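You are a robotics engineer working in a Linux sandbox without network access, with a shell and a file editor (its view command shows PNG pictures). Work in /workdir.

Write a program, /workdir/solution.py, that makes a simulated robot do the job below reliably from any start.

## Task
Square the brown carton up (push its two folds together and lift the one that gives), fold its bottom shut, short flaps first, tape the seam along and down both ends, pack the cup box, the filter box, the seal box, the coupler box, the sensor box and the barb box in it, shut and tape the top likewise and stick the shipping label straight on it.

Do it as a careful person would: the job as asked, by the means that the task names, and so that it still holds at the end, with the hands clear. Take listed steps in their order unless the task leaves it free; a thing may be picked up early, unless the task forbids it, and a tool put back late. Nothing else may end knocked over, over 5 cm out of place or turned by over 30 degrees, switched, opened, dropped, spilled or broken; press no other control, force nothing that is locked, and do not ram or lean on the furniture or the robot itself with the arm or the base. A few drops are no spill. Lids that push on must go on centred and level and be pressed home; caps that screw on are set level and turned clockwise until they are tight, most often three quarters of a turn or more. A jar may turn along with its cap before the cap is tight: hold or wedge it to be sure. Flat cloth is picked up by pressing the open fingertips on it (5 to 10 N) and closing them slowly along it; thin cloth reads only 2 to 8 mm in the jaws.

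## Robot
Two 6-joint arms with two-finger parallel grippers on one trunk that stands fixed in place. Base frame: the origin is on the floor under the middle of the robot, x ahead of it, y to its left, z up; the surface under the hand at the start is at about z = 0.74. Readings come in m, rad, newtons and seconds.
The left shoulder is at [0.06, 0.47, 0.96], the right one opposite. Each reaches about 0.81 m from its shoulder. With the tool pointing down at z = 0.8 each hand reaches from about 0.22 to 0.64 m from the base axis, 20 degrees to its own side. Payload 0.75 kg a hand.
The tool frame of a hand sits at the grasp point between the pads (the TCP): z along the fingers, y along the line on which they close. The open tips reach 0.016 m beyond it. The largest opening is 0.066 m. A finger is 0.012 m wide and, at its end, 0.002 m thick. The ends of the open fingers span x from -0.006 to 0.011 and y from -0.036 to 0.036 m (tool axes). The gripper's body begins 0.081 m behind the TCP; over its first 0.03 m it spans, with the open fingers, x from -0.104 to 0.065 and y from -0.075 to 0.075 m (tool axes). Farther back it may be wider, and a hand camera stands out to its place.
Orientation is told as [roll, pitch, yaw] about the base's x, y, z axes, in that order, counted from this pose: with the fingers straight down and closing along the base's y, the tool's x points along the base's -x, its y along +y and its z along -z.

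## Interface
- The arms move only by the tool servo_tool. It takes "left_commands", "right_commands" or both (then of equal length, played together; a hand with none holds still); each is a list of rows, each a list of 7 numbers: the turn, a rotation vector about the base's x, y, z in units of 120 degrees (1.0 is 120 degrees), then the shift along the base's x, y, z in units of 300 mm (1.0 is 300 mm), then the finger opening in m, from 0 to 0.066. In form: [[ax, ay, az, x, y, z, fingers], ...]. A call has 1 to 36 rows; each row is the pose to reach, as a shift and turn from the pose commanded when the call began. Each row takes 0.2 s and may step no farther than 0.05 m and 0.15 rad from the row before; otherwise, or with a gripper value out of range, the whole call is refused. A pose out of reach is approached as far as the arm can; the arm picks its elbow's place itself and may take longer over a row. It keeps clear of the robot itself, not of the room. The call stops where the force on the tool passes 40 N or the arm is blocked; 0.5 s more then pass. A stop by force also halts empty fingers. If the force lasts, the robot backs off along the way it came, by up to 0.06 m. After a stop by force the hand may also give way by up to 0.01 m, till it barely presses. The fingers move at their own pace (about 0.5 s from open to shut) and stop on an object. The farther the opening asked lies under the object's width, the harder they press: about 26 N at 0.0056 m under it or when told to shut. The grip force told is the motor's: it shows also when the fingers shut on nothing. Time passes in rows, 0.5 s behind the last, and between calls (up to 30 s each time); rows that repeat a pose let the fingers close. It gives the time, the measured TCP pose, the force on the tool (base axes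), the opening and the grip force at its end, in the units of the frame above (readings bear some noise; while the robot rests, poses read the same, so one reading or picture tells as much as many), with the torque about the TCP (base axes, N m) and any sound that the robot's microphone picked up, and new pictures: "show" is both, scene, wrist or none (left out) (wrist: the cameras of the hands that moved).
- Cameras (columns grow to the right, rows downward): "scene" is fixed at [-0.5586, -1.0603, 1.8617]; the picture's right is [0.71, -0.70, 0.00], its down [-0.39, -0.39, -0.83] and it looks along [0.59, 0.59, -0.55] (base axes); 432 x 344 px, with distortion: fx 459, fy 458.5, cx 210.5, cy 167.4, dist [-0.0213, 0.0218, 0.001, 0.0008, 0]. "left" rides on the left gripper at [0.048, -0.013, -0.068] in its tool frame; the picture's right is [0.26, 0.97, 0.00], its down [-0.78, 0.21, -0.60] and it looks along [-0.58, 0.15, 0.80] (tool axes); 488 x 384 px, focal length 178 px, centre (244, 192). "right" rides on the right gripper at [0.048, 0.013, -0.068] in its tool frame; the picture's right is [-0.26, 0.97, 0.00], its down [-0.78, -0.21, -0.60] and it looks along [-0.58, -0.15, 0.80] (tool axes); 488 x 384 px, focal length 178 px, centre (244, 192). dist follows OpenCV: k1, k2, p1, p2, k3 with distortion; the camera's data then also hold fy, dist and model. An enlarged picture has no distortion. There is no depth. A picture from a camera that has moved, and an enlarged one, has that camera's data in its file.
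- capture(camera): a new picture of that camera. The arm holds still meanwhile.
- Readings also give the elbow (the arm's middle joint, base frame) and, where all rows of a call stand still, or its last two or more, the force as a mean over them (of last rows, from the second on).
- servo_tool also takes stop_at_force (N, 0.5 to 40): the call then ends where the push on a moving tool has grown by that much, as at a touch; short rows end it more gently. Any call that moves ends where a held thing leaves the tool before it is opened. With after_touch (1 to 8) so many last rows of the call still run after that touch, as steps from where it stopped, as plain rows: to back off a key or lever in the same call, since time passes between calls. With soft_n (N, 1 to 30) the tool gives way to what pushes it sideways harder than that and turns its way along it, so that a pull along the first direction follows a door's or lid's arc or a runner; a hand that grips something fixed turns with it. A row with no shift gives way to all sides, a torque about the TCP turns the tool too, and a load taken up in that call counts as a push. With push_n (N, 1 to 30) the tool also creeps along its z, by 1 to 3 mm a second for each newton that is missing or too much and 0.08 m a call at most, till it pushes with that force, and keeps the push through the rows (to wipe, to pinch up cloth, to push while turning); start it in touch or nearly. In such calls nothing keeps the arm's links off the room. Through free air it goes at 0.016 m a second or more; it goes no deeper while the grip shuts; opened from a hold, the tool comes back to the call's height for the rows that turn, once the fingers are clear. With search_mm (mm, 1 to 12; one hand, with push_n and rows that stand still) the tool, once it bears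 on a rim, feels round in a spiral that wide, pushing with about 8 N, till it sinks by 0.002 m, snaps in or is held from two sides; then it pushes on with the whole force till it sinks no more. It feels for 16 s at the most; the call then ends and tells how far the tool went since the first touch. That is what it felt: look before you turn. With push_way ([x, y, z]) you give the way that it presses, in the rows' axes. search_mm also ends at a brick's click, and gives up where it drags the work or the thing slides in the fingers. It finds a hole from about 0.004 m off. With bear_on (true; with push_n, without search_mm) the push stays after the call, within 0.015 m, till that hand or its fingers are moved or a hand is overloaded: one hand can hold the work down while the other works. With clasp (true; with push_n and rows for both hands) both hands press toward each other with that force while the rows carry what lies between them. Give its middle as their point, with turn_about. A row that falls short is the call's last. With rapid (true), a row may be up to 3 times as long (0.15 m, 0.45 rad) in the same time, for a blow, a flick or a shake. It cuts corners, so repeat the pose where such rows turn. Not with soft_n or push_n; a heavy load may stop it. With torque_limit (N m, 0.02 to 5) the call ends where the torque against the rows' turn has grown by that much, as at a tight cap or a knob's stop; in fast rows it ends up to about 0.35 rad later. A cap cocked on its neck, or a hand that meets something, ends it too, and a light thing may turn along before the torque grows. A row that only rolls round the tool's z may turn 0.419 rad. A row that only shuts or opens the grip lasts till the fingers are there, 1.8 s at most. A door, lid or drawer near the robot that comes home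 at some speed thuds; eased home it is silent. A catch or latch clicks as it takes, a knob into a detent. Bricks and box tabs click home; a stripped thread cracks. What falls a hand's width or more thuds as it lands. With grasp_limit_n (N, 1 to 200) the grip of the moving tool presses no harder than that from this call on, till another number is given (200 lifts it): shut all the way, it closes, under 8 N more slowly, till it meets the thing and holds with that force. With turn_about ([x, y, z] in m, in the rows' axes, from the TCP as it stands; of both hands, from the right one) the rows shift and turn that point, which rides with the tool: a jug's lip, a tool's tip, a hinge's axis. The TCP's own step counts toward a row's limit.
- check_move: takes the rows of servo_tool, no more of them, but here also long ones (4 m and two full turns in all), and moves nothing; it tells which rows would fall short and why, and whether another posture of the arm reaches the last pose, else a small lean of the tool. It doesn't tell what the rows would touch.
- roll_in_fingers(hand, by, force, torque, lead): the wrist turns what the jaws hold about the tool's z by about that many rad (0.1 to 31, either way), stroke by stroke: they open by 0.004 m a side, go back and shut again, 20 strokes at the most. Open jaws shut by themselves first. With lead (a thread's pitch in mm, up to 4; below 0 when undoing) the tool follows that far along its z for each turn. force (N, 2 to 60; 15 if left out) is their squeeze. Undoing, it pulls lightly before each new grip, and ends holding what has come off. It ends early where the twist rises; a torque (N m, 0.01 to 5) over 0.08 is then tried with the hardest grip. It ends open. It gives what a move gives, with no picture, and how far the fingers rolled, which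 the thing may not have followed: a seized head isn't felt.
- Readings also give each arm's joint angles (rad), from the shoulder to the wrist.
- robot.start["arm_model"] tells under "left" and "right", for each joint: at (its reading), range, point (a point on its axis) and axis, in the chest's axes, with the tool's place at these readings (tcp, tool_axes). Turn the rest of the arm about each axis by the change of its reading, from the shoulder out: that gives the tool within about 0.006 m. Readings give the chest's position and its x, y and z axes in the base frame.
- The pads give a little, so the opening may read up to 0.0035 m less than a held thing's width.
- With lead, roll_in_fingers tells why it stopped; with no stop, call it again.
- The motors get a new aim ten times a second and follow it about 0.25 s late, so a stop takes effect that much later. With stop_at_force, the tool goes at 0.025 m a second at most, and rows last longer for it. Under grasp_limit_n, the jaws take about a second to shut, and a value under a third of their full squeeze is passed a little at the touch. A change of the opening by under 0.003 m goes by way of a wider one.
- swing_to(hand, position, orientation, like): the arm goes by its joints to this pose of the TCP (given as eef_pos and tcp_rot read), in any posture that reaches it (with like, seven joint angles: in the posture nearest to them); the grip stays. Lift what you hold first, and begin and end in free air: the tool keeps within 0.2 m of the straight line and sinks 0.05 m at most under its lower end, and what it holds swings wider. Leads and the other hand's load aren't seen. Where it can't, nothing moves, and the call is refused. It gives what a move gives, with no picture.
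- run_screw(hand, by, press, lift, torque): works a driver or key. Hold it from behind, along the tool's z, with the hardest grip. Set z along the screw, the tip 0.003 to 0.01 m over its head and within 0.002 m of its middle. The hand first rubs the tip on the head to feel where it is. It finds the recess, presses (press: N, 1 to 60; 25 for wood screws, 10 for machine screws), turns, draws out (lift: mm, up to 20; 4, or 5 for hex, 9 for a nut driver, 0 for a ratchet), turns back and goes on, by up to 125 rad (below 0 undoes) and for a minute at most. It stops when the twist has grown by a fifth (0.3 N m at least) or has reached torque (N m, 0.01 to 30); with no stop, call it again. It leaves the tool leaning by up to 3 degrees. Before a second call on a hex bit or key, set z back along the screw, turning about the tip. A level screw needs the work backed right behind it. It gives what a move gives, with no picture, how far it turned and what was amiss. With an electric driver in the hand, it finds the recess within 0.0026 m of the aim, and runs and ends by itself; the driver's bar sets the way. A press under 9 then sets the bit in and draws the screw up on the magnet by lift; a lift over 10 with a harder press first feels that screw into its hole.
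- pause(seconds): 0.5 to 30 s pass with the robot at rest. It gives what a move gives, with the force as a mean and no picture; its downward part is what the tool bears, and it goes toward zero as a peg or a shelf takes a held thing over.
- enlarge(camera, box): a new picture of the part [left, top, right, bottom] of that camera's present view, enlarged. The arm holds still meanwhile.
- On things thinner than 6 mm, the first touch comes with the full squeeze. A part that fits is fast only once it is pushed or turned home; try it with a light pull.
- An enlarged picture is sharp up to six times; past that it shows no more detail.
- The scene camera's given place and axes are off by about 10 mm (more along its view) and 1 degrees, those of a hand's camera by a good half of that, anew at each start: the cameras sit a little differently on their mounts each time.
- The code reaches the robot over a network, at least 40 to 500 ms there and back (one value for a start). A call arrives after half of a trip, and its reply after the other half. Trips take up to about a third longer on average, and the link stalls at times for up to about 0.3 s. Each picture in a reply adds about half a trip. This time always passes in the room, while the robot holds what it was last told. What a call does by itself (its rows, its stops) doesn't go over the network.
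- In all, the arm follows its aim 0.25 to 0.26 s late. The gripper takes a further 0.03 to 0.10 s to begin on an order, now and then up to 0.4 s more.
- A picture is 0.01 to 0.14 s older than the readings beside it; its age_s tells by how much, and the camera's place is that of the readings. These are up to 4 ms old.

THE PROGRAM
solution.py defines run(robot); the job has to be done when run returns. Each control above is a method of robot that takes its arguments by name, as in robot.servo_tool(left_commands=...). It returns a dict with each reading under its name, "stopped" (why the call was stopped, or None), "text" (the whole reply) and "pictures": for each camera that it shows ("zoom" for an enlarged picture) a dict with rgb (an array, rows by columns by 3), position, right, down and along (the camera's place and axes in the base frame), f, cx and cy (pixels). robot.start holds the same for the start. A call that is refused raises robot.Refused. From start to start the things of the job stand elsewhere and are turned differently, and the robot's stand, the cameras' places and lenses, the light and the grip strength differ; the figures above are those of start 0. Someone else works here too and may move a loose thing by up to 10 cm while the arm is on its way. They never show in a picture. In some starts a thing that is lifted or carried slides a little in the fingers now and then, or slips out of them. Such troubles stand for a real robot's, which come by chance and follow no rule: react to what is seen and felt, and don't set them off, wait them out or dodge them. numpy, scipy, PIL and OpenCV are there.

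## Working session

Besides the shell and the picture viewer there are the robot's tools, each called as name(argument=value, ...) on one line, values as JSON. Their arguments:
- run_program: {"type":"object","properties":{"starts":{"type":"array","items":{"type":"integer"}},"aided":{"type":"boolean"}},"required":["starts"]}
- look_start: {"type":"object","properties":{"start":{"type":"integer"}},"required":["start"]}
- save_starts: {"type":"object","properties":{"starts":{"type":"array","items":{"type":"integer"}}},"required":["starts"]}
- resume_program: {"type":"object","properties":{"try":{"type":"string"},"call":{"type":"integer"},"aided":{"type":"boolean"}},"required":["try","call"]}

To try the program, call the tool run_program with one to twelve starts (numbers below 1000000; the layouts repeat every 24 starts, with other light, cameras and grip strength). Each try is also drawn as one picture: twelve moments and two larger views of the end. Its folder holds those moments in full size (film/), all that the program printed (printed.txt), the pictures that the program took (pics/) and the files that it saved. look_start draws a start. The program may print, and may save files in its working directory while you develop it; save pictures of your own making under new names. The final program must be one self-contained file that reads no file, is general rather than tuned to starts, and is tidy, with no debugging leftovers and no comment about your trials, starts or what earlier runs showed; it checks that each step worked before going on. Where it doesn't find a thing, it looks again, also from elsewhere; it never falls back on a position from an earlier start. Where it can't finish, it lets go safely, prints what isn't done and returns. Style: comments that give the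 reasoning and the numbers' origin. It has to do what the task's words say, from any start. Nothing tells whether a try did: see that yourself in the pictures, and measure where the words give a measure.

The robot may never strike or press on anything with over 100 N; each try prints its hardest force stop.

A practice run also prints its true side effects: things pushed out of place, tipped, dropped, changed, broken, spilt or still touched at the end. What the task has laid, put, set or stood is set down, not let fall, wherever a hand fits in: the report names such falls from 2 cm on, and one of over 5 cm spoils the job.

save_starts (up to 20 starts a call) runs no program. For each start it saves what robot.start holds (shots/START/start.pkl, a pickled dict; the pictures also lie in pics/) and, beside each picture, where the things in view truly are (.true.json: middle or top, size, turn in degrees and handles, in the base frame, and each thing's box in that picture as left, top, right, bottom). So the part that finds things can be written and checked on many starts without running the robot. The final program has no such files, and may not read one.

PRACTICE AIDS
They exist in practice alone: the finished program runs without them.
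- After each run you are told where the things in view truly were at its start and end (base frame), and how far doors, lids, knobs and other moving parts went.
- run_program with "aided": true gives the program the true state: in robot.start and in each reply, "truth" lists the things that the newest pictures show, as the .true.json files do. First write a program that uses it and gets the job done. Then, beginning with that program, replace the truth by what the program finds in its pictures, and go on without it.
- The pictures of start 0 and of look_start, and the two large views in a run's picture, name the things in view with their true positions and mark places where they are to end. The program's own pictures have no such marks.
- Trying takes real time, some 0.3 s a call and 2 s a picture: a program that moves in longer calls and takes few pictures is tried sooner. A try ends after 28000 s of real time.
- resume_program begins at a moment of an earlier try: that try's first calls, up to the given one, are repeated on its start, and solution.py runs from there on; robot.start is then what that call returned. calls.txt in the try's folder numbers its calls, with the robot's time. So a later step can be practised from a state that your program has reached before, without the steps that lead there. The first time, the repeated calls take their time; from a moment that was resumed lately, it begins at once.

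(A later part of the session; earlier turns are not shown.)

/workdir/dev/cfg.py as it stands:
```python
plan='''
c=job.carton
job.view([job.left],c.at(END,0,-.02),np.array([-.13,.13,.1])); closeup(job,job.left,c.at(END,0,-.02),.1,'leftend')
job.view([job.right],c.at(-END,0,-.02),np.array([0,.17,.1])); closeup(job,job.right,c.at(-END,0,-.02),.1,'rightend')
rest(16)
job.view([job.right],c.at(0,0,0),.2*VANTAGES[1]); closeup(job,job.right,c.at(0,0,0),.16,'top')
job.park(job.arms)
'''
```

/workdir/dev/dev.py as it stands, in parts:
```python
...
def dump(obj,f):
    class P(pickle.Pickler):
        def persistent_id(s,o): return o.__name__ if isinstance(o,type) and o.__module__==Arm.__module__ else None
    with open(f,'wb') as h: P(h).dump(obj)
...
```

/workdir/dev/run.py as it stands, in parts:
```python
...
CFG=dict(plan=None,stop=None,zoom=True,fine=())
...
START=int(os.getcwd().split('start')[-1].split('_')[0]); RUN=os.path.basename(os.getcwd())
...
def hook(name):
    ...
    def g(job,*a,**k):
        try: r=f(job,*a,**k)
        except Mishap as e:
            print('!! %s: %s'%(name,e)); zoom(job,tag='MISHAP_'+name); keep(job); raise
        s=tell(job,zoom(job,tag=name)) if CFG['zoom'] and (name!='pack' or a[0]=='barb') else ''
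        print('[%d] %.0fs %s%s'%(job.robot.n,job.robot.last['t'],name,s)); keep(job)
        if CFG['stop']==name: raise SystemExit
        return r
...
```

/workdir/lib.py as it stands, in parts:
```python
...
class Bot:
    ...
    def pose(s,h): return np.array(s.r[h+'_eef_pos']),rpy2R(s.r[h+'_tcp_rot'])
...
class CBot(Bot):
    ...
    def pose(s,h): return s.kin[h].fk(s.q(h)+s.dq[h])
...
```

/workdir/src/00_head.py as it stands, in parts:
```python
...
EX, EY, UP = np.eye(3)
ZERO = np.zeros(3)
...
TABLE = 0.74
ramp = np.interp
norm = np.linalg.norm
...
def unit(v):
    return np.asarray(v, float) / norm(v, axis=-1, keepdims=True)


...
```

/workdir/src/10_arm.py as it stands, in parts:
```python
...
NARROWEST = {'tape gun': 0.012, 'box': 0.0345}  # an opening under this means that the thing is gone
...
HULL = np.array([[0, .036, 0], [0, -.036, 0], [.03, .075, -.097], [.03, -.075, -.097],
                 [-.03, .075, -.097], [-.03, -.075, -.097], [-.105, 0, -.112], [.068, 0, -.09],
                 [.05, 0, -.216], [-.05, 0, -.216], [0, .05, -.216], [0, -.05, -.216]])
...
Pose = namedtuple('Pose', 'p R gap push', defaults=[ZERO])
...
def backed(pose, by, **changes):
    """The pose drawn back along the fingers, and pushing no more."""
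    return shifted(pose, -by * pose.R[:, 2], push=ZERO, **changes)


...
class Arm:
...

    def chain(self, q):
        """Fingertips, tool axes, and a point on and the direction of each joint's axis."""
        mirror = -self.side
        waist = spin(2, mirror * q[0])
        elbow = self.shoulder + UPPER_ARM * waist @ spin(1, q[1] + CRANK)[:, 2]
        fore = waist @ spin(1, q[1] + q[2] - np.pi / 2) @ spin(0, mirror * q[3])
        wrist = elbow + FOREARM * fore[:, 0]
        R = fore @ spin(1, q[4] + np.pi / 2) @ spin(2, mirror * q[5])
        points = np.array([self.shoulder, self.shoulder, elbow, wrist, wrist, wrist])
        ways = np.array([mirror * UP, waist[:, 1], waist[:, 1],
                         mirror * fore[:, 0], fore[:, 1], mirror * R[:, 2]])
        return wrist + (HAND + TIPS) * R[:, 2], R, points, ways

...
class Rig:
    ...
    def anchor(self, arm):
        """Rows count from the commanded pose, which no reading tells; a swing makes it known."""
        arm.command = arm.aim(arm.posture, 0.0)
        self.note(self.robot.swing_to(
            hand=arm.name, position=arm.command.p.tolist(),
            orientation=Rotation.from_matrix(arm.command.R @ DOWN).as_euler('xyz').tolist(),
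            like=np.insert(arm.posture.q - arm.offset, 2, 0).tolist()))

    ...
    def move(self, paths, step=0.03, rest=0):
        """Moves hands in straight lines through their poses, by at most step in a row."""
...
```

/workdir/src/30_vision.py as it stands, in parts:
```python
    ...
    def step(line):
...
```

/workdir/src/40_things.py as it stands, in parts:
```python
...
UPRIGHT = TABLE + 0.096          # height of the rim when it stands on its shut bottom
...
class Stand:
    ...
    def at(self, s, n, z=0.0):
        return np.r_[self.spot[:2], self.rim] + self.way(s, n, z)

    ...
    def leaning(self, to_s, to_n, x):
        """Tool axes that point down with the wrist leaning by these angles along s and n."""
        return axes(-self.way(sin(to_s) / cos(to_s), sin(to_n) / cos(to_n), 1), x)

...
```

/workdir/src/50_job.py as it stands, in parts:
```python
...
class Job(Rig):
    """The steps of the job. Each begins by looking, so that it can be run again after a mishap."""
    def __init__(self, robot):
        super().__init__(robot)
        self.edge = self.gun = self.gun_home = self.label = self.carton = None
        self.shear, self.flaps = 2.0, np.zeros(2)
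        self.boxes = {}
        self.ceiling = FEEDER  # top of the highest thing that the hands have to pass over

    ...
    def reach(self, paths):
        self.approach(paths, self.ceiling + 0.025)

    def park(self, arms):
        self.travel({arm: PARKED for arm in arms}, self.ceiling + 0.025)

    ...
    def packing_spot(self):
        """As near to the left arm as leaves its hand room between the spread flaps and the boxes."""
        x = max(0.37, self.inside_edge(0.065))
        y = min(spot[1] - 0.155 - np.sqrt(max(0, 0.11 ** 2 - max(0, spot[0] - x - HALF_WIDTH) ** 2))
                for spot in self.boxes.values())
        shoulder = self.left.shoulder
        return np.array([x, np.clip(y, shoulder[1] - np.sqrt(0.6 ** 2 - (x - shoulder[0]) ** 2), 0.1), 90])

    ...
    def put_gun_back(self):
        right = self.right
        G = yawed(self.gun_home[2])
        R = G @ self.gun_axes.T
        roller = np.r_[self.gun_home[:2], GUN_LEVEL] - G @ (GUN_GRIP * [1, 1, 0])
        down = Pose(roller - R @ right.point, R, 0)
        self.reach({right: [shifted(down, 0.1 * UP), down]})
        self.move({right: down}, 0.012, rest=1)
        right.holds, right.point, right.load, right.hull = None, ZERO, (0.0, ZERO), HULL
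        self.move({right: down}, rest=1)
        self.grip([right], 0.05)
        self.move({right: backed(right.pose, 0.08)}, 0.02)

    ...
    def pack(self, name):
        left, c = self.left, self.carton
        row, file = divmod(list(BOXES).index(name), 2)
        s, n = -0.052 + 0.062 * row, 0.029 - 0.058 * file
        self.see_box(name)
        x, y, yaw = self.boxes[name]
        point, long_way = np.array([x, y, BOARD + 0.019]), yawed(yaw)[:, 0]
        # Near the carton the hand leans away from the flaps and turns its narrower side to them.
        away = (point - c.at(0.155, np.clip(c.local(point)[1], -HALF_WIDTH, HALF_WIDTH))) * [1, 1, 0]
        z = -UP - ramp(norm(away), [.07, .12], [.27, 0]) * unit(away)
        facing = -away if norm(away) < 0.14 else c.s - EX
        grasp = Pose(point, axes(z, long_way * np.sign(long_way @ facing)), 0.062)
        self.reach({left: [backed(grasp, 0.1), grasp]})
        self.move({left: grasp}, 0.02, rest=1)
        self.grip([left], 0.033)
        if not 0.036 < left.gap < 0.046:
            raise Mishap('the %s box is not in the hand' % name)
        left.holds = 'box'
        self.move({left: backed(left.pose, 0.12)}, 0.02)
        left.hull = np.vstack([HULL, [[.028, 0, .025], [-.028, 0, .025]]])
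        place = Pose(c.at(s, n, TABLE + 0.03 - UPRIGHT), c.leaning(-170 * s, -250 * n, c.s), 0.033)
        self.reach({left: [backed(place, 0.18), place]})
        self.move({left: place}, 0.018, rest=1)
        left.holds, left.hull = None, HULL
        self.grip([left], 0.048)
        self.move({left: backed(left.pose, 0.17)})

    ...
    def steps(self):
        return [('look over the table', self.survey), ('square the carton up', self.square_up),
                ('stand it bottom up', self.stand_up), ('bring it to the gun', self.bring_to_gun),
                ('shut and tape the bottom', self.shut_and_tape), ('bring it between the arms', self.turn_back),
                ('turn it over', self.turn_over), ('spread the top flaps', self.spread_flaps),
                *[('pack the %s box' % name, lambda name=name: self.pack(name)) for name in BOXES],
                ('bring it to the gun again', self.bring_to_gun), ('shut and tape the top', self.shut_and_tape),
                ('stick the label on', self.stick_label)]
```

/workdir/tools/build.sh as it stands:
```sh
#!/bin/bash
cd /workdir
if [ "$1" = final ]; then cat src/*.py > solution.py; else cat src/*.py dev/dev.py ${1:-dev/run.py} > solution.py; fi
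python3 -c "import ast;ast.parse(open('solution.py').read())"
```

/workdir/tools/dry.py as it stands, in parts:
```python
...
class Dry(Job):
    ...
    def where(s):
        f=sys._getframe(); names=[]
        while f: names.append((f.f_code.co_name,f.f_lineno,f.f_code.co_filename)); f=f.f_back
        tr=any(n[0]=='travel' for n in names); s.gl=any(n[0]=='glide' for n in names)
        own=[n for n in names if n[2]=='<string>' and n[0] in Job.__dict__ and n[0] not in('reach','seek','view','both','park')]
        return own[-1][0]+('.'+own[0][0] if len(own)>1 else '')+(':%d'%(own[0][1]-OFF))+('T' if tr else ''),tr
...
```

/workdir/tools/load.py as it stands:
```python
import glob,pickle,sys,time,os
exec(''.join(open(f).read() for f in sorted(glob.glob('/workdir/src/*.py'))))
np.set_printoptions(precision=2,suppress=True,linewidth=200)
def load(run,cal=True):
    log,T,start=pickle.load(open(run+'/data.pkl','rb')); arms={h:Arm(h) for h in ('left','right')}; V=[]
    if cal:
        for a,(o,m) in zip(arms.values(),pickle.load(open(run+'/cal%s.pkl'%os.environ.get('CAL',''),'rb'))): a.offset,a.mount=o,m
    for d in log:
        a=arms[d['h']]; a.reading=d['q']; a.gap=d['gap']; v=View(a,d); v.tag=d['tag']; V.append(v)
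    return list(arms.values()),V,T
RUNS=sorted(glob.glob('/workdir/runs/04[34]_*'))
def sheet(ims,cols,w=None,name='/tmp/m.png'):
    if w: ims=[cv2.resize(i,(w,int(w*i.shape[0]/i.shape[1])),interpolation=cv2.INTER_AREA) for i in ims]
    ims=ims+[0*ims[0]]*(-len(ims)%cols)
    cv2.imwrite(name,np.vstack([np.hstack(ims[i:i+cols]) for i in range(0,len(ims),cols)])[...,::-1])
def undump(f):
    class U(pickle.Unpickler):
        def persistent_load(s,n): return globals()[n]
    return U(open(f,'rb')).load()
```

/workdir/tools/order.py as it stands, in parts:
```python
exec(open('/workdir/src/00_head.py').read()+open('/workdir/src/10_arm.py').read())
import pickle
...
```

```bash
cd /workdir && python3 - <<'E'
p='src/50_job.py'; s=open(p).read()
s=s.replace('''        z = -UP - ramp(norm(away), [.07, .12], [.27, 0]) * unit(away)
''','''        outward = (point - left.shoulder) * [1, 1, 0]  # and far out it leans to reach
        z = (-UP - ramp(norm(away), [.07, .12], [.27, 0]) * unit(away)
             + ramp(norm(outward), [.57, .72], [0, .8]) * unit(outward))
''')
s=s.replace("np.sqrt(0.6 ** 2 - (x - shoulder[0]) ** 2), 0.1), 90])","np.sqrt(0.575 ** 2 - (x - shoulder[0]) ** 2), 0.1), 90])")
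s=s.rstrip('\n')+'''

    # ------------------------------------------------------------ when a step fails

    def let_go(self):
        """Eases off, puts back what is still held, and draws the hands clear."""
        for arm in self.arms:
            if arm.holds and arm.gap < NARROWEST[arm.holds]:
                arm.unload()
        self.move({arm: arm.pose._replace(push=ZERO, gap=arm.pose.gap if arm.holds else max(arm.gap, 0.025))
                   for arm in self.arms}, rest=2)
        low = [arm for arm in self.arms if arm.pose.p[2] < self.ceiling + 0.02 and not arm.holds]
        if low:
            self.move({arm: backed(arm.pose, 0.05) for arm in low}, 0.01)
        if self.right.holds:
            self.put_gun_back()
        if self.left.holds:
            self.set_box_down(self.box_home)
        self.park(self.arms)
        for arm in self.arms:
            self.anchor(arm)

    def succeeds(self, name, step):
        try:
            step()
        except (Mishap, self.robot.Refused) as trouble:
            print('Trying to %s: %s.' % (name, trouble))
            return False
        return True

    def attempt(self, name, step):
        for _ in range(3):
            if self.succeeds(name, step):
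                return True
            if not any(self.succeeds('let go', self.let_go) for _ in range(3)):
                break
        return False


def run(robot):
    job = Job(robot)
    steps = job.steps()
    while steps and job.attempt(*steps[0]):
        steps.pop(0)
    print('Not done: %s.' % '; '.join(name for name, _ in steps) if steps else 'Done.')
'''
s=s.replace("('stick the label on', self.stick_label)]","('stick the label on', self.stick_label), ('take the hands away', lambda: self.park(self.arms))]")
s=s.replace("right.holds, right.point, right.load, right.hull = None, ZERO, (0.0, ZERO), HULL","right.unload()")
s=s.replace('''        place = Pose(c.at(s, n, TABLE + 0.03 - UPRIGHT), c.leaning(-170 * s, -250 * n, c.s), 0.033)
        self.reach({left: [backed(place, 0.18), place]})
        self.move({left: place}, 0.018, rest=1)
        left.holds, left.hull = None, HULL
''','''        self.set_box_down(Pose(c.at(s, n, TABLE + 0.03 - UPRIGHT), c.leaning(-170 * s, -250 * n, c.s), 0.033))

    def set_box_down(self, place):
        left = self.left
        self.reach({left: [backed(place, 0.18), place]})
        self.move({left: place}, 0.018, rest=1)
        left.unload()
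''')
s=s.replace("        left.holds = 'box'\n","        left.holds, self.box_home = 'box', left.pose\n")
s=s.replace("self.edge = self.gun = self.gun_home = self.label = self.carton = None","self.edge = self.carton = self.label = self.box_home = None\n        self.gun = self.gun_home = self.gun_axes = None")
open(p,'w').write(s)
p='src/10_arm.py'; s=open(p).read()
s=s.replace('''    def chain(self, q):''','''    def unload(self):
        self.holds, self.point, self.load, self.hull = None, ZERO, (0.0, ZERO), HULL

    def chain(self, q):''')
open(p,'w').write(s)
p='dev/run.py'; s=open(p).read()
s=s.replace("if CFG['stop']==name: raise SystemExit","if name=='survey': pickle.dump((job.robot.T,job.edge),open('/workdir/states/lay%d.pk'%(START%24),'wb')) if job.robot.T else 0\n        if CFG['stop']==name: raise SystemExit")
open(p,'w').write(s)
E
python3 tools/dry.py pack spread turn_; : > dev/cfg.py; tools/build.sh; free -m; df -h /workdir | tail -1
```

```text
               total        used        free      shared  buff/cache   available
Mem:            3984         352        3299          13         554        3632
Swap:              0           0           0
/dev/vda        252G  2.4G   79G   3% /multiprocessing.pool.RemoteTraceback: 
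"""
Traceback (most recent call last):
  File "/workdir/tools/dry.py", line 108, in dry
    try: step()
         ~~~~^^
  File "<string>", line 1355, in <lambda>
  File "<string>", line 729, in park
  File "<string>", line 345, in travel
  File "/workdir/tools/dry.py", line 68, in play
    w,tr=s.where(); T=s.T; n=len(next(iter(tracks.values())))
         ~~~~~~~^^
  File "/workdir/tools/dry.py", line 50, in where
    return own[-1][0]+('.'+own[0][0] if len(own)>1 else '')+(':%d'%(own[0][1]-OFF))+('T' if tr else ''),tr
           ~~~^^^^
IndexError: list index out of range
"""

The above exception was the direct cause of the following exception:

Traceback (most recent call last):
  File "/workdir/tools/dry.py", line 118, in <module>
    A={}; res=Pool(2).map(dry,ks)
              ~~~~~~~~~~~^^^^^^^^
IndexError: list index out of range
```

```bash
cd /workdir && sed -i "s/'view','both','park')\]/'view','both','park')] or [('end',0)]/" tools/dry.py && python3 tools/dry.py pack spread turn_
```

```text
turn_over.carry:297  r gun 6 mount @8 x1
turn_over.carry:298  r gun 6 mount @8 x1
pack.set_box_down:616  l carton 7 cam @2 x12
pack.set_box_down:618  l carton 7 cam @2 x12
12 layouts, time 958.0
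```

run_program(starts=[0,2,5,8,11,19], aided=true)

```text
start 0: the program ran to its end; ended at 814 s after 287 calls; force stops 0; side effects: none; picture: runs/060_start0/film.png
truly, at the start (base frame, m): brown carton middle [0.403, 0.097, 0.742], turned -75.0 degrees; cup box middle [0.475, 0.491, 0.765], turned -142.0 degrees; brown carton inside top [0.363, 0.086, 0.823], turned -75.0 degrees; filter box middle [0.396, 0.436, 0.765], turned -149.0 degrees; seal box middle [0.52, 0.425, 0.765], turned -147.0 degrees; coupler box middle [0.441, 0.371, 0.765], turned -140.0 degrees; sensor box middle [0.566, 0.359, 0.765], turned -141.0 degrees; barb box middle [0.487, 0.305, 0.765], turned -148.0 degrees; shipping label middle [0.468, -0.473, 0.815], turned -106.0 degrees; brown carton front bottom flap middle [0.318, 0.074, 0.742], turned to 0.0 degrees (shut 90.0, open 0.0); brown carton left bottom flap middle [0.314, 0.104, 0.748], turned to 0.0 degrees (shut 90.0, open 0.0); brown carton back bottom flap middle [0.36, -0.081, 0.751], turned to 0.0 degrees (shut 90.0, open 0.0); brown carton right bottom flap middle [0.372, -0.109, 0.745], turned to -0.0 degrees (shut 90.0, open 0.0); brown carton left wall middle [0.396, 0.126, 0.748], turned to 2.0 degrees (shut 90.0, open 0.0); brown carton back wall middle [0.446, -0.057, 0.751], turned to 178.0 degrees (shut 90.0, open 0.0); brown carton left top flap middle [0.477, 0.148, 0.748], turned to 0.0 degrees (shut 90.0, open 0.0)
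truly, at the end (base frame, m): brown carton middle [0.281, -0.002, 0.869], turned -63.0 degrees; cup box middle [0.475, 0.491, 0.765], turned -142.0 degrees; filter box middle [0.396, 0.436, 0.765], turned -149.0 degrees; seal box middle [0.52, 0.425, 0.765], turned -147.0 degrees; coupler box middle [0.441, 0.371, 0.765], turned -140.0 degrees; sensor box middle [0.566, 0.359, 0.765], turned -141.0 degrees; barb box middle [0.487, 0.305, 0.765], turned -148.0 degrees; shipping label middle [0.468, -0.473, 0.815], turned -106.0 degrees; label feeder middle [0.493, -0.48, 0.777], turned -106.0 degrees; brown carton left wall middle [0.303, 0.135, 0.869], turned to 89.9 degrees (shut 90.0, open 0.0); brown carton left bottom flap middle [0.322, 0.098, 0.915], turned to 87.3 degrees (shut 90.0, open 0.0); parts board middle [0.476, 0.404, 0.744], turned -145.0 degrees; red tape gun middle [0.445, -0.248, 0.769], turned -5.0 degrees; brown carton back bottom flap middle [0.398, 0.058, 0.942], turned to 51.7 degrees (shut 90.0, open 0.0); brown carton left top flap middle [0.304, 0.135, 0.784], turned to 0.3 degrees (shut 90.0, open 0.0)
truly, parts that move: brown carton front bottom flap turns from 90 (shut) to 0 (open) degrees: 0 at the start, 0 to 90.3 on the way, 54.4 at the end; brown carton left bottom flap turns from 90 (shut) to 0 (open) degrees: 0 at the start, -2.4 to 90.4 on the way, 87.3 at the end; brown carton back bottom flap turns from 90 (shut) to 0 (open) degrees: 0 at the start, 0 to 90.3 on the way, 51.7 at the end; brown carton right bottom flap turns from 90 (shut) to 0 (open) degrees: -0 at the start, -1.2 to 95.1 on the way, 87.5 at the end; brown carton left wall turns from 90 (shut) to 0 (open) degrees: 2 at the start, 2 to 110.5 on the way, 89.9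 at the end; brown carton back wall turns from 90 (shut) to 0 (open) degrees: 178 at the start, 45 to 178 on the way, 90.1 at the end; brown carton left top flap turns from 90 (shut) to 0 (open) degrees: 0 at the start, -5.2 to 1.4 on the way, 0.3 at the end; brown carton front top flap turns from 90 (shut) to 0 (open) degrees: 0 at the start, 0 to 2 on the way, 2 at the end

start 2: the program ran to its end; ended at 1083 s after 398 calls; force stops 0; side effects: none; picture: runs/060_start2/film.png
truly, at the start (base frame, m): brown carton middle [0.478, 0.139, 0.742], turned -95.0 degrees; cup box middle [0.477, 0.472, 0.765], turned -56.0 degrees; brown carton inside top [0.436, 0.143, 0.823], turned -95.0 degrees; filter box middle [0.527, 0.39, 0.765], turned -63.0 degrees; seal box middle [0.545, 0.513, 0.765], turned -61.0 degrees; coupler box middle [0.595, 0.431, 0.765], turned -54.0 degrees; sensor box middle [0.613, 0.555, 0.765], turned -55.0 degrees; barb box middle [0.663, 0.473, 0.765], turned -62.0 degrees; shipping label middle [0.542, -0.483, 0.815], turned -72.0 degrees; brown carton back bottom flap middle [0.376, -0.012, 0.751], turned to 0.0 degrees (shut 90.0, open 0.0); brown carton back wall middle [0.464, -0.02, 0.751], turned to 178.0 degrees (shut 90.0, open 0.0); brown carton front bottom flap middle [0.39, 0.147, 0.742], turned to 0.0 degrees (shut 90.0, open 0.0); brown carton left bottom flap middle [0.396, 0.177, 0.748], turned to 0.0 degrees (shut 90.0, open 0.0); brown carton left wall middle [0.481, 0.169, 0.748], turned to 2.0 degrees (shut 90.0, open 0.0); brown carton back top flap middle [0.552, -0.028, 0.751], turned to 0.0 degrees (shut 90.0, open 0.0); brown carton front top flap middle [0.567, 0.132, 0.742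], turned to 0.0 degrees (shut 90.0, open 0.0)
truly, at the end (base frame, m): brown carton middle [0.512, 0.033, 0.79], turned -42.0 degrees; shipping label middle [0.455, -0.075, 0.84], turned -131.0 degrees; label feeder middle [0.567, -0.475, 0.777], turned -72.0 degrees; parts board middle [0.563, 0.468, 0.744], turned -59.0 degrees
truly, parts that move: brown carton back bottom flap turns from 90 (shut) to 0 (open) degrees: 0 at the start, -3.1 to 90.3 on the way, 90 at the end; brown carton back wall turns from 90 (shut) to 0 (open) degrees: 178 at the start, 45 to 178 on the way, 91.7 at the end; brown carton front bottom flap turns from 90 (shut) to 0 (open) degrees: 0 at the start, 0 to 90.3 on the way, 90 at the end; brown carton left bottom flap turns from 90 (shut) to 0 (open) degrees: 0 at the start, -4.1 to 91.5 on the way, 89.7 at the end; brown carton left wall turns from 90 (shut) to 0 (open) degrees: 2 at the start, 2 to 119.8 on the way, 88.3 at the end; brown carton back top flap turns from 90 (shut) to 0 (open) degrees: 0 at the start, -85.2 to 90.3 on the way, 90.1 at the end; brown carton front top flap turns from 90 (shut) to 0 (open) degrees: 0 at the start, -86.7 to 90.3 on the way, 90 at the end; brown carton left top flap turns from 90 (shut) to 0 (open) degrees: 0 at the start, -61.2 to 94.8 on the way, 89.8 at the end

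start 5: the program ran to its end; ended at 812 s after 279 calls; force stops 0; side effects: none; picture: runs/060_start5/film.png
truly, at the start (base frame, m): brown carton middle [0.48, 0.001, 0.742], turned -78.0 degrees; cup box middle [0.47, 0.356, 0.765], turned -111.0 degrees; brown carton inside top [0.439, -0.008, 0.823], turned -78.0 degrees; filter box middle [0.431, 0.268, 0.765], turned -118.0 degrees; seal box middle [0.543, 0.324, 0.765], turned -116.0 degrees; coupler box middle [0.504, 0.236, 0.765], turned -109.0 degrees; sensor box middle [0.616, 0.291, 0.765], turned -110.0 degrees; barb box middle [0.577, 0.203, 0.765], turned -117.0 degrees; shipping label middle [0.511, -0.578, 0.815], turned -77.0 degrees; parts board middle [0.516, 0.283, 0.744], turned -114.0 degrees; brown carton front bottom flap middle [0.394, -0.018, 0.742], turned to 0.0 degrees (shut 90.0, open 0.0); brown carton left bottom flap middle [0.391, 0.013, 0.748], turned to 0.0 degrees (shut 90.0, open 0.0); brown carton back bottom flap middle [0.428, -0.174, 0.751], turned to 0.0 degrees (shut 90.0, open 0.0); brown carton left wall middle [0.474, 0.031, 0.748], turned to 2.0 degrees (shut 90.0, open 0.0); brown carton back wall middle [0.515, -0.155, 0.751], turned to 178.0 degrees (shut 90.0, open 0.0); brown carton left top flap middle [0.557, 0.049, 0.748], turned to 0.0 degrees (shut 90.0, open 0.0)
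truly, at the end (base frame, m): brown carton middle [0.362, -0.001, 0.869], turned -54.0 degrees; cup box middle [0.47, 0.356, 0.765], turned -111.0 degrees; filter box middle [0.431, 0.268, 0.765], turned -118.0 degrees; seal box middle [0.543, 0.324, 0.765], turned -116.0 degrees; coupler box middle [0.504, 0.236, 0.765], turned -109.0 degrees; sensor box middle [0.616, 0.291, 0.765], turned -110.0 degrees; barb box middle [0.577, 0.203, 0.765], turned -117.0 degrees; shipping label middle [0.511, -0.578, 0.815], turned -77.0 degrees; brown carton left wall middle [0.364, 0.136, 0.869], turned to 89.0 degrees (shut 90.0, open 0.0); brown carton left bottom flap middle [0.387, 0.103, 0.915], turned to 88.0 degrees (shut 90.0, open 0.0); label feeder middle [0.537, -0.572, 0.777], turned -77.0 degrees; red tape gun middle [0.555, -0.402, 0.769], turned -4.0 degrees; brown carton back bottom flap middle [0.47, 0.073, 0.942], turned to 52.7 degrees (shut 90.0, open 0.0); parts board middle [0.516, 0.283, 0.744], turned -114.0 degrees; brown carton left top flap middle [0.364, 0.135, 0.784], turned to 1.4 degrees (shut 90.0, open 0.0)
truly, parts that move: brown carton front bottom flap turns from 90 (shut) to 0 (open) degrees: 0 at the start, -0.6 to 90.3 on the way, 52.2 at the end; brown carton left bottom flap turns from 90 (shut) to 0 (open) degrees: 0 at the start, -5.1 to 92.8 on the way, 88 at the end; brown carton back bottom flap turns from 90 (shut) to 0 (open) degrees: 0 at the start, -3.6 to 90.3 on the way, 52.7 at the end; brown carton left wall turns from 90 (shut) to 0 (open) degrees: 2 at the start, 2 to 120.9 on the way, 89 at the end; brown carton back wall turns from 90 (shut) to 0 (open) degrees: 178 at the start, 45 to 178 on the way, 91 at the end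; brown carton left top flap turns from 90 (shut) to 0 (open) degrees: 0 at the start, 0 to 1.4 on the way, 1.4 at the end; brown carton back top flap turns from 90 (shut) to 0 (open) degrees: 0 at the start, 0 to 18.2 on the way, 18.2 at the end; brown carton right top flap turns from 90 (shut) to 0 (open) degrees: -0 at the start, -0 to -0 on the way, -0 at the end

start 8: the program ran to its end; ended at 642 s after 254 calls; force stops 0; side effects: none; picture: runs/060_start8/film.png
truly, at the start (base frame, m): brown carton middle [0.408, 0.163, 0.742], turned -92.0 degrees; cup box middle [0.467, 0.557, 0.765], turned -133.0 degrees; brown carton inside top [0.366, 0.165, 0.823], turned -92.0 degrees; filter box middle [0.398, 0.491, 0.765], turned -140.0 degrees; seal box middle [0.522, 0.499, 0.765], turned -138.0 degrees; coupler box middle [0.453, 0.433, 0.765], turned -131.0 degrees; sensor box middle [0.577, 0.441, 0.765], turned -132.0 degrees; barb box middle [0.508, 0.375, 0.765], turned -139.0 degrees; shipping label middle [0.432, -0.377, 0.815], turned -62.0 degrees; brown carton back bottom flap middle [0.314, 0.006, 0.751], turned to 0.0 degrees (shut 90.0, open 0.0); brown carton back wall middle [0.403, 0.004, 0.751], turned to 178.0 degrees (shut 90.0, open 0.0); brown carton front bottom flap middle [0.32, 0.166, 0.742], turned to 0.0 degrees (shut 90.0, open 0.0); brown carton left bottom flap middle [0.325, 0.196, 0.748], turned to 0.0 degrees (shut 90.0, open 0.0); brown carton left wall middle [0.409, 0.193, 0.748], turned to 2.0 degrees (shut 90.0, open 0.0); brown carton back top flap middle [0.492, 0.001, 0.751], turned to 0.0 degrees (shut 90.0, open 0.0); parts board middle [0.482, 0.472, 0.744], turned -136.0 degrees
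truly, at the end (base frame, m): brown carton middle [0.282, -0.009, 0.869], turned -17.0 degrees; cup box middle [0.467, 0.557, 0.765], turned -133.0 degrees; brown carton inside top [0.305, 0.07, 0.911], turned -17.0 degrees; filter box middle [0.398, 0.491, 0.765], turned -140.0 degrees; seal box middle [0.522, 0.499, 0.765], turned -138.0 degrees; coupler box middle [0.453, 0.433, 0.765], turned -131.0 degrees; sensor box middle [0.577, 0.441, 0.765], turned -132.0 degrees; barb box middle [0.508, 0.375, 0.765], turned -139.0 degrees; shipping label middle [0.432, -0.377, 0.815], turned -62.0 degrees; label feeder middle [0.455, -0.365, 0.777], turned -62.0 degrees; brown carton back bottom flap middle [0.325, 0.115, 0.942], turned to 52.8 degrees (shut 90.0, open 0.0); brown carton back wall middle [0.334, 0.146, 0.869], turned to 92.1 degrees (shut 90.0, open 0.0); parts board middle [0.482, 0.472, 0.744], turned -136.0 degrees; brown carton left bottom flap middle [0.239, 0.088, 0.914], turned to 88.4 degrees (shut 90.0, open 0.0); brown carton left wall middle [0.201, 0.101, 0.869], turned to 87.9 degrees (shut 90.0, open 0.0); brown carton back top flap middle [0.334, 0.145, 0.78], turned to 1.9 degrees (shut 90.0, open 0.0)
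truly, parts that move: brown carton back bottom flap turns from 90 (shut) to 0 (open) degrees: 0 at the start, -3.5 to 90.3 on the way, 52.8 at the end; brown carton back wall turns from 90 (shut) to 0 (open) degrees: 178 at the start, 45 to 178 on the way, 92.1 at the end; brown carton front bottom flap turns from 90 (shut) to 0 (open) degrees: 0 at the start, -1.3 to 90.3 on the way, 37.3 at the end; brown carton left bottom flap turns from 90 (shut) to 0 (open) degrees: 0 at the start, -5.1 to 92.7 on the way, 88.4 at the end; brown carton left wall turns from 90 (shut) to 0 (open) degrees: 2 at the start, 2 to 124.3 on the way, 87.9 at the end; brown carton back top flap turns from 90 (shut) to 0 (open) degrees: 0 at the start, -3 to 1.9 on the way, 1.9 at the end; brown carton left top flap turns from 90 (shut) to 0 (open) degrees: 0 at the start, 0 to 0 on the way, -0 at the end; brown carton front top flap turns from 90 (shut) to 0 (open) degrees: 0 at the start, 0 to 1.4 on the way, 1.4 at the end

start 11: the program ran to its end; ended at 599 s after 259 calls; force stops 0; side effects: none; picture: runs/060_start11/film.png
truly, at the start (base frame, m): brown carton middle [0.419, 0.211, 0.742], turned -103.0 degrees; cup box middle [0.444, 0.5, 0.765], turned -43.0 degrees; brown carton inside top [0.378, 0.221, 0.823], turned -103.0 degrees; filter box middle [0.51, 0.431, 0.765], turned -50.0 degrees; seal box middle [0.501, 0.556, 0.765], turned -48.0 degrees; coupler box middle [0.568, 0.487, 0.765], turned -41.0 degrees; sensor box middle [0.559, 0.612, 0.765], turned -42.0 degrees; barb box middle [0.625, 0.543, 0.765], turned -49.0 degrees; shipping label middle [0.427, -0.411, 0.815], turned -104.0 degrees; brown carton back bottom flap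 middle [0.296, 0.076, 0.751], turned to 0.0 degrees (shut 90.0, open 0.0); brown carton back wall middle [0.382, 0.055, 0.751], turned to 178.0 degrees (shut 90.0, open 0.0); brown carton back top flap middle [0.469, 0.035, 0.751], turned to 0.0 degrees (shut 90.0, open 0.0); brown carton front bottom flap middle [0.332, 0.231, 0.742], turned to 0.0 degrees (shut 90.0, open 0.0); brown carton left bottom flap middle [0.343, 0.26, 0.748], turned to 0.0 degrees (shut 90.0, open 0.0); parts board middle [0.529, 0.516, 0.744], turned -46.0 degrees; brown carton left wall middle [0.426, 0.24, 0.748], turned to 2.0 degrees (shut 90.0, open 0.0)
truly, at the end (base frame, m): brown carton middle [0.4, 0.211, 0.742], turned -92.0 degrees; cup box middle [0.444, 0.5, 0.765], turned -43.0 degrees; brown carton inside top [0.358, 0.213, 0.823], turned -92.0 degrees; filter box middle [0.51, 0.431, 0.765], turned -50.0 degrees; seal box middle [0.501, 0.556, 0.765], turned -48.0 degrees; coupler box middle [0.568, 0.487, 0.765], turned -41.0 degrees; sensor box middle [0.559, 0.612, 0.765], turned -42.0 degrees; barb box middle [0.625, 0.543, 0.765], turned -49.0 degrees; shipping label middle [0.427, -0.411, 0.815], turned -104.0 degrees; label feeder middle [0.453, -0.417, 0.777], turned -104.0 degrees; brown carton left bottom flap middle [0.317, 0.245, 0.748], turned to 0.3 degrees (shut 90.0, open 0.0); brown carton left wall middle [0.401, 0.241, 0.748], turned to 2.0 degrees (shut 90.0, open 0.0); red tape gun middle [0.413, -0.22, 0.769], turned -16.0 degrees; parts board middle [0.529, 0.516, 0.744], turned -46.0 degrees; brown carton front bottom flap middle [0.311, 0.215, 0.742], turned to 0.0 degrees (shut 90.0, open 0.0); brown carton left top flap middle [0.486, 0.238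, 0.748], turned to 0.3 degrees (shut 90.0, open 0.0)
truly, parts that move: brown carton back bottom flap turns from 90 (shut) to 0 (open) degrees: 0 at the start, 0 to 0.4 on the way, 0.4 at the end; brown carton back wall turns from 90 (shut) to 0 (open) degrees: 178 at the start, 172.4 to 178 on the way, 178 at the end; brown carton back top flap turns from 90 (shut) to 0 (open) degrees: 0 at the start, 0 to 0.4 on the way, 0.4 at the end; brown carton front bottom flap turns from 90 (shut) to 0 (open) degrees: 0 at the start, 0 to 0.3 on the way, 0 at the end; brown carton left bottom flap turns from 90 (shut) to 0 (open) degrees: 0 at the start, 0 to 0.3 on the way, 0.3 at the end; brown carton left wall turns from 90 (shut) to 0 (open) degrees: 2 at the start, 2 to 7.6 on the way, 2 at the end; brown carton left top flap turns from 90 (shut) to 0 (open) degrees: 0 at the start, 0 to 0.4 on the way, 0.3 at the end; brown carton front top flap turns from 90 (shut) to 0 (open) degrees: 0 at the start, 0 to 0.1 on the way, 0 at the end

start 19: the program ran to its end; ended at 712 s after 279 calls; force stops 0; side effects: none; picture: runs/060_start19/film.png
truly, at the start (base frame, m): brown carton middle [0.509, 0.18, 0.742], turned -90.0 degrees; cup box middle [0.673, 0.538, 0.765], turned -171.0 degrees; brown carton inside top [0.467, 0.18, 0.823], turned -90.0 degrees; filter box middle [0.577, 0.527, 0.765], turned -178.0 degrees; seal box middle [0.681, 0.458, 0.765], turned -176.0 degrees; coupler box middle [0.586, 0.448, 0.765], turned -169.0 degrees; sensor box middle [0.69, 0.379, 0.765], turned -170.0 degrees; barb box middle [0.595, 0.368, 0.765], turned -177.0 degrees; shipping label middle [0.47, -0.457, 0.815], turned -72.0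 degrees; brown carton back bottom flap middle [0.421, 0.02, 0.751], turned to 0.0 degrees (shut 90.0, open 0.0); brown carton back wall middle [0.51, 0.02, 0.751], turned to 178.0 degrees (shut 90.0, open 0.0); brown carton front bottom flap middle [0.421, 0.18, 0.742], turned to 0.0 degrees (shut 90.0, open 0.0); brown carton left bottom flap middle [0.424, 0.21, 0.748], turned to 0.0 degrees (shut 90.0, open 0.0); parts board middle [0.633, 0.461, 0.744], turned -174.0 degrees; brown carton back top flap middle [0.599, 0.02, 0.751], turned to 0.0 degrees (shut 90.0, open 0.0); brown carton left wall middle [0.509, 0.21, 0.748], turned to 2.0 degrees (shut 90.0, open 0.0)
truly, at the end (base frame, m): brown carton middle [0.316, 0.065, 0.869], turned -52.0 degrees; cup box middle [0.673, 0.538, 0.765], turned -171.0 degrees; brown carton inside top [0.381, 0.115, 0.911], turned -52.0 degrees; filter box middle [0.577, 0.527, 0.765], turned -178.0 degrees; seal box middle [0.681, 0.458, 0.765], turned -176.0 degrees; coupler box middle [0.586, 0.448, 0.765], turned -169.0 degrees; sensor box middle [0.69, 0.379, 0.765], turned -170.0 degrees; shipping label middle [0.47, -0.457, 0.815], turned -72.0 degrees; brown carton left bottom flap middle [0.337, 0.171, 0.915], turned to 87.3 degrees (shut 90.0, open 0.0); brown carton left wall middle [0.312, 0.203, 0.869], turned to 89.9 degrees (shut 90.0, open 0.0); brown carton back bottom flap middle [0.42, 0.145, 0.942], turned to 52.1 degrees (shut 90.0, open 0.0); label feeder middle [0.494, -0.449, 0.777], turned -72.0 degrees; brown carton back wall middle [0.445, 0.165, 0.869], turned to 90.1 degrees (shut 90.0, open 0.0); brown carton front bottom flap middle [0.341, 0.084, 0.942], turned to 52.2 degrees (shut 90.0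, open 0.0); brown carton left top flap middle [0.313, 0.202, 0.784], turned to 1.4 degrees (shut 90.0, open 0.0); red tape gun middle [0.516, -0.279, 0.769], turned 7.0 degrees
truly, parts that move: brown carton back bottom flap turns from 90 (shut) to 0 (open) degrees: 0 at the start, -1.2 to 90.3 on the way, 52.1 at the end; brown carton back wall turns from 90 (shut) to 0 (open) degrees: 178 at the start, 45 to 178 on the way, 90.1 at the end; brown carton front bottom flap turns from 90 (shut) to 0 (open) degrees: 0 at the start, -0.4 to 90.3 on the way, 52.2 at the end; brown carton left bottom flap turns from 90 (shut) to 0 (open) degrees: 0 at the start, -2.9 to 93.4 on the way, 87.3 at the end; brown carton back top flap turns from 90 (shut) to 0 (open) degrees: 0 at the start, 0 to 0 on the way, 0 at the end; brown carton left wall turns from 90 (shut) to 0 (open) degrees: 2 at the start, 2 to 113.9 on the way, 89.9 at the end; brown carton left top flap turns from 90 (shut) to 0 (open) degrees: 0 at the start, 0 to 1.4 on the way, 1.4 at the end; brown carton front top flap turns from 90 (shut) to 0 (open) degrees: 0 at the start, 0 to 0 on the way, 0 at the end
```

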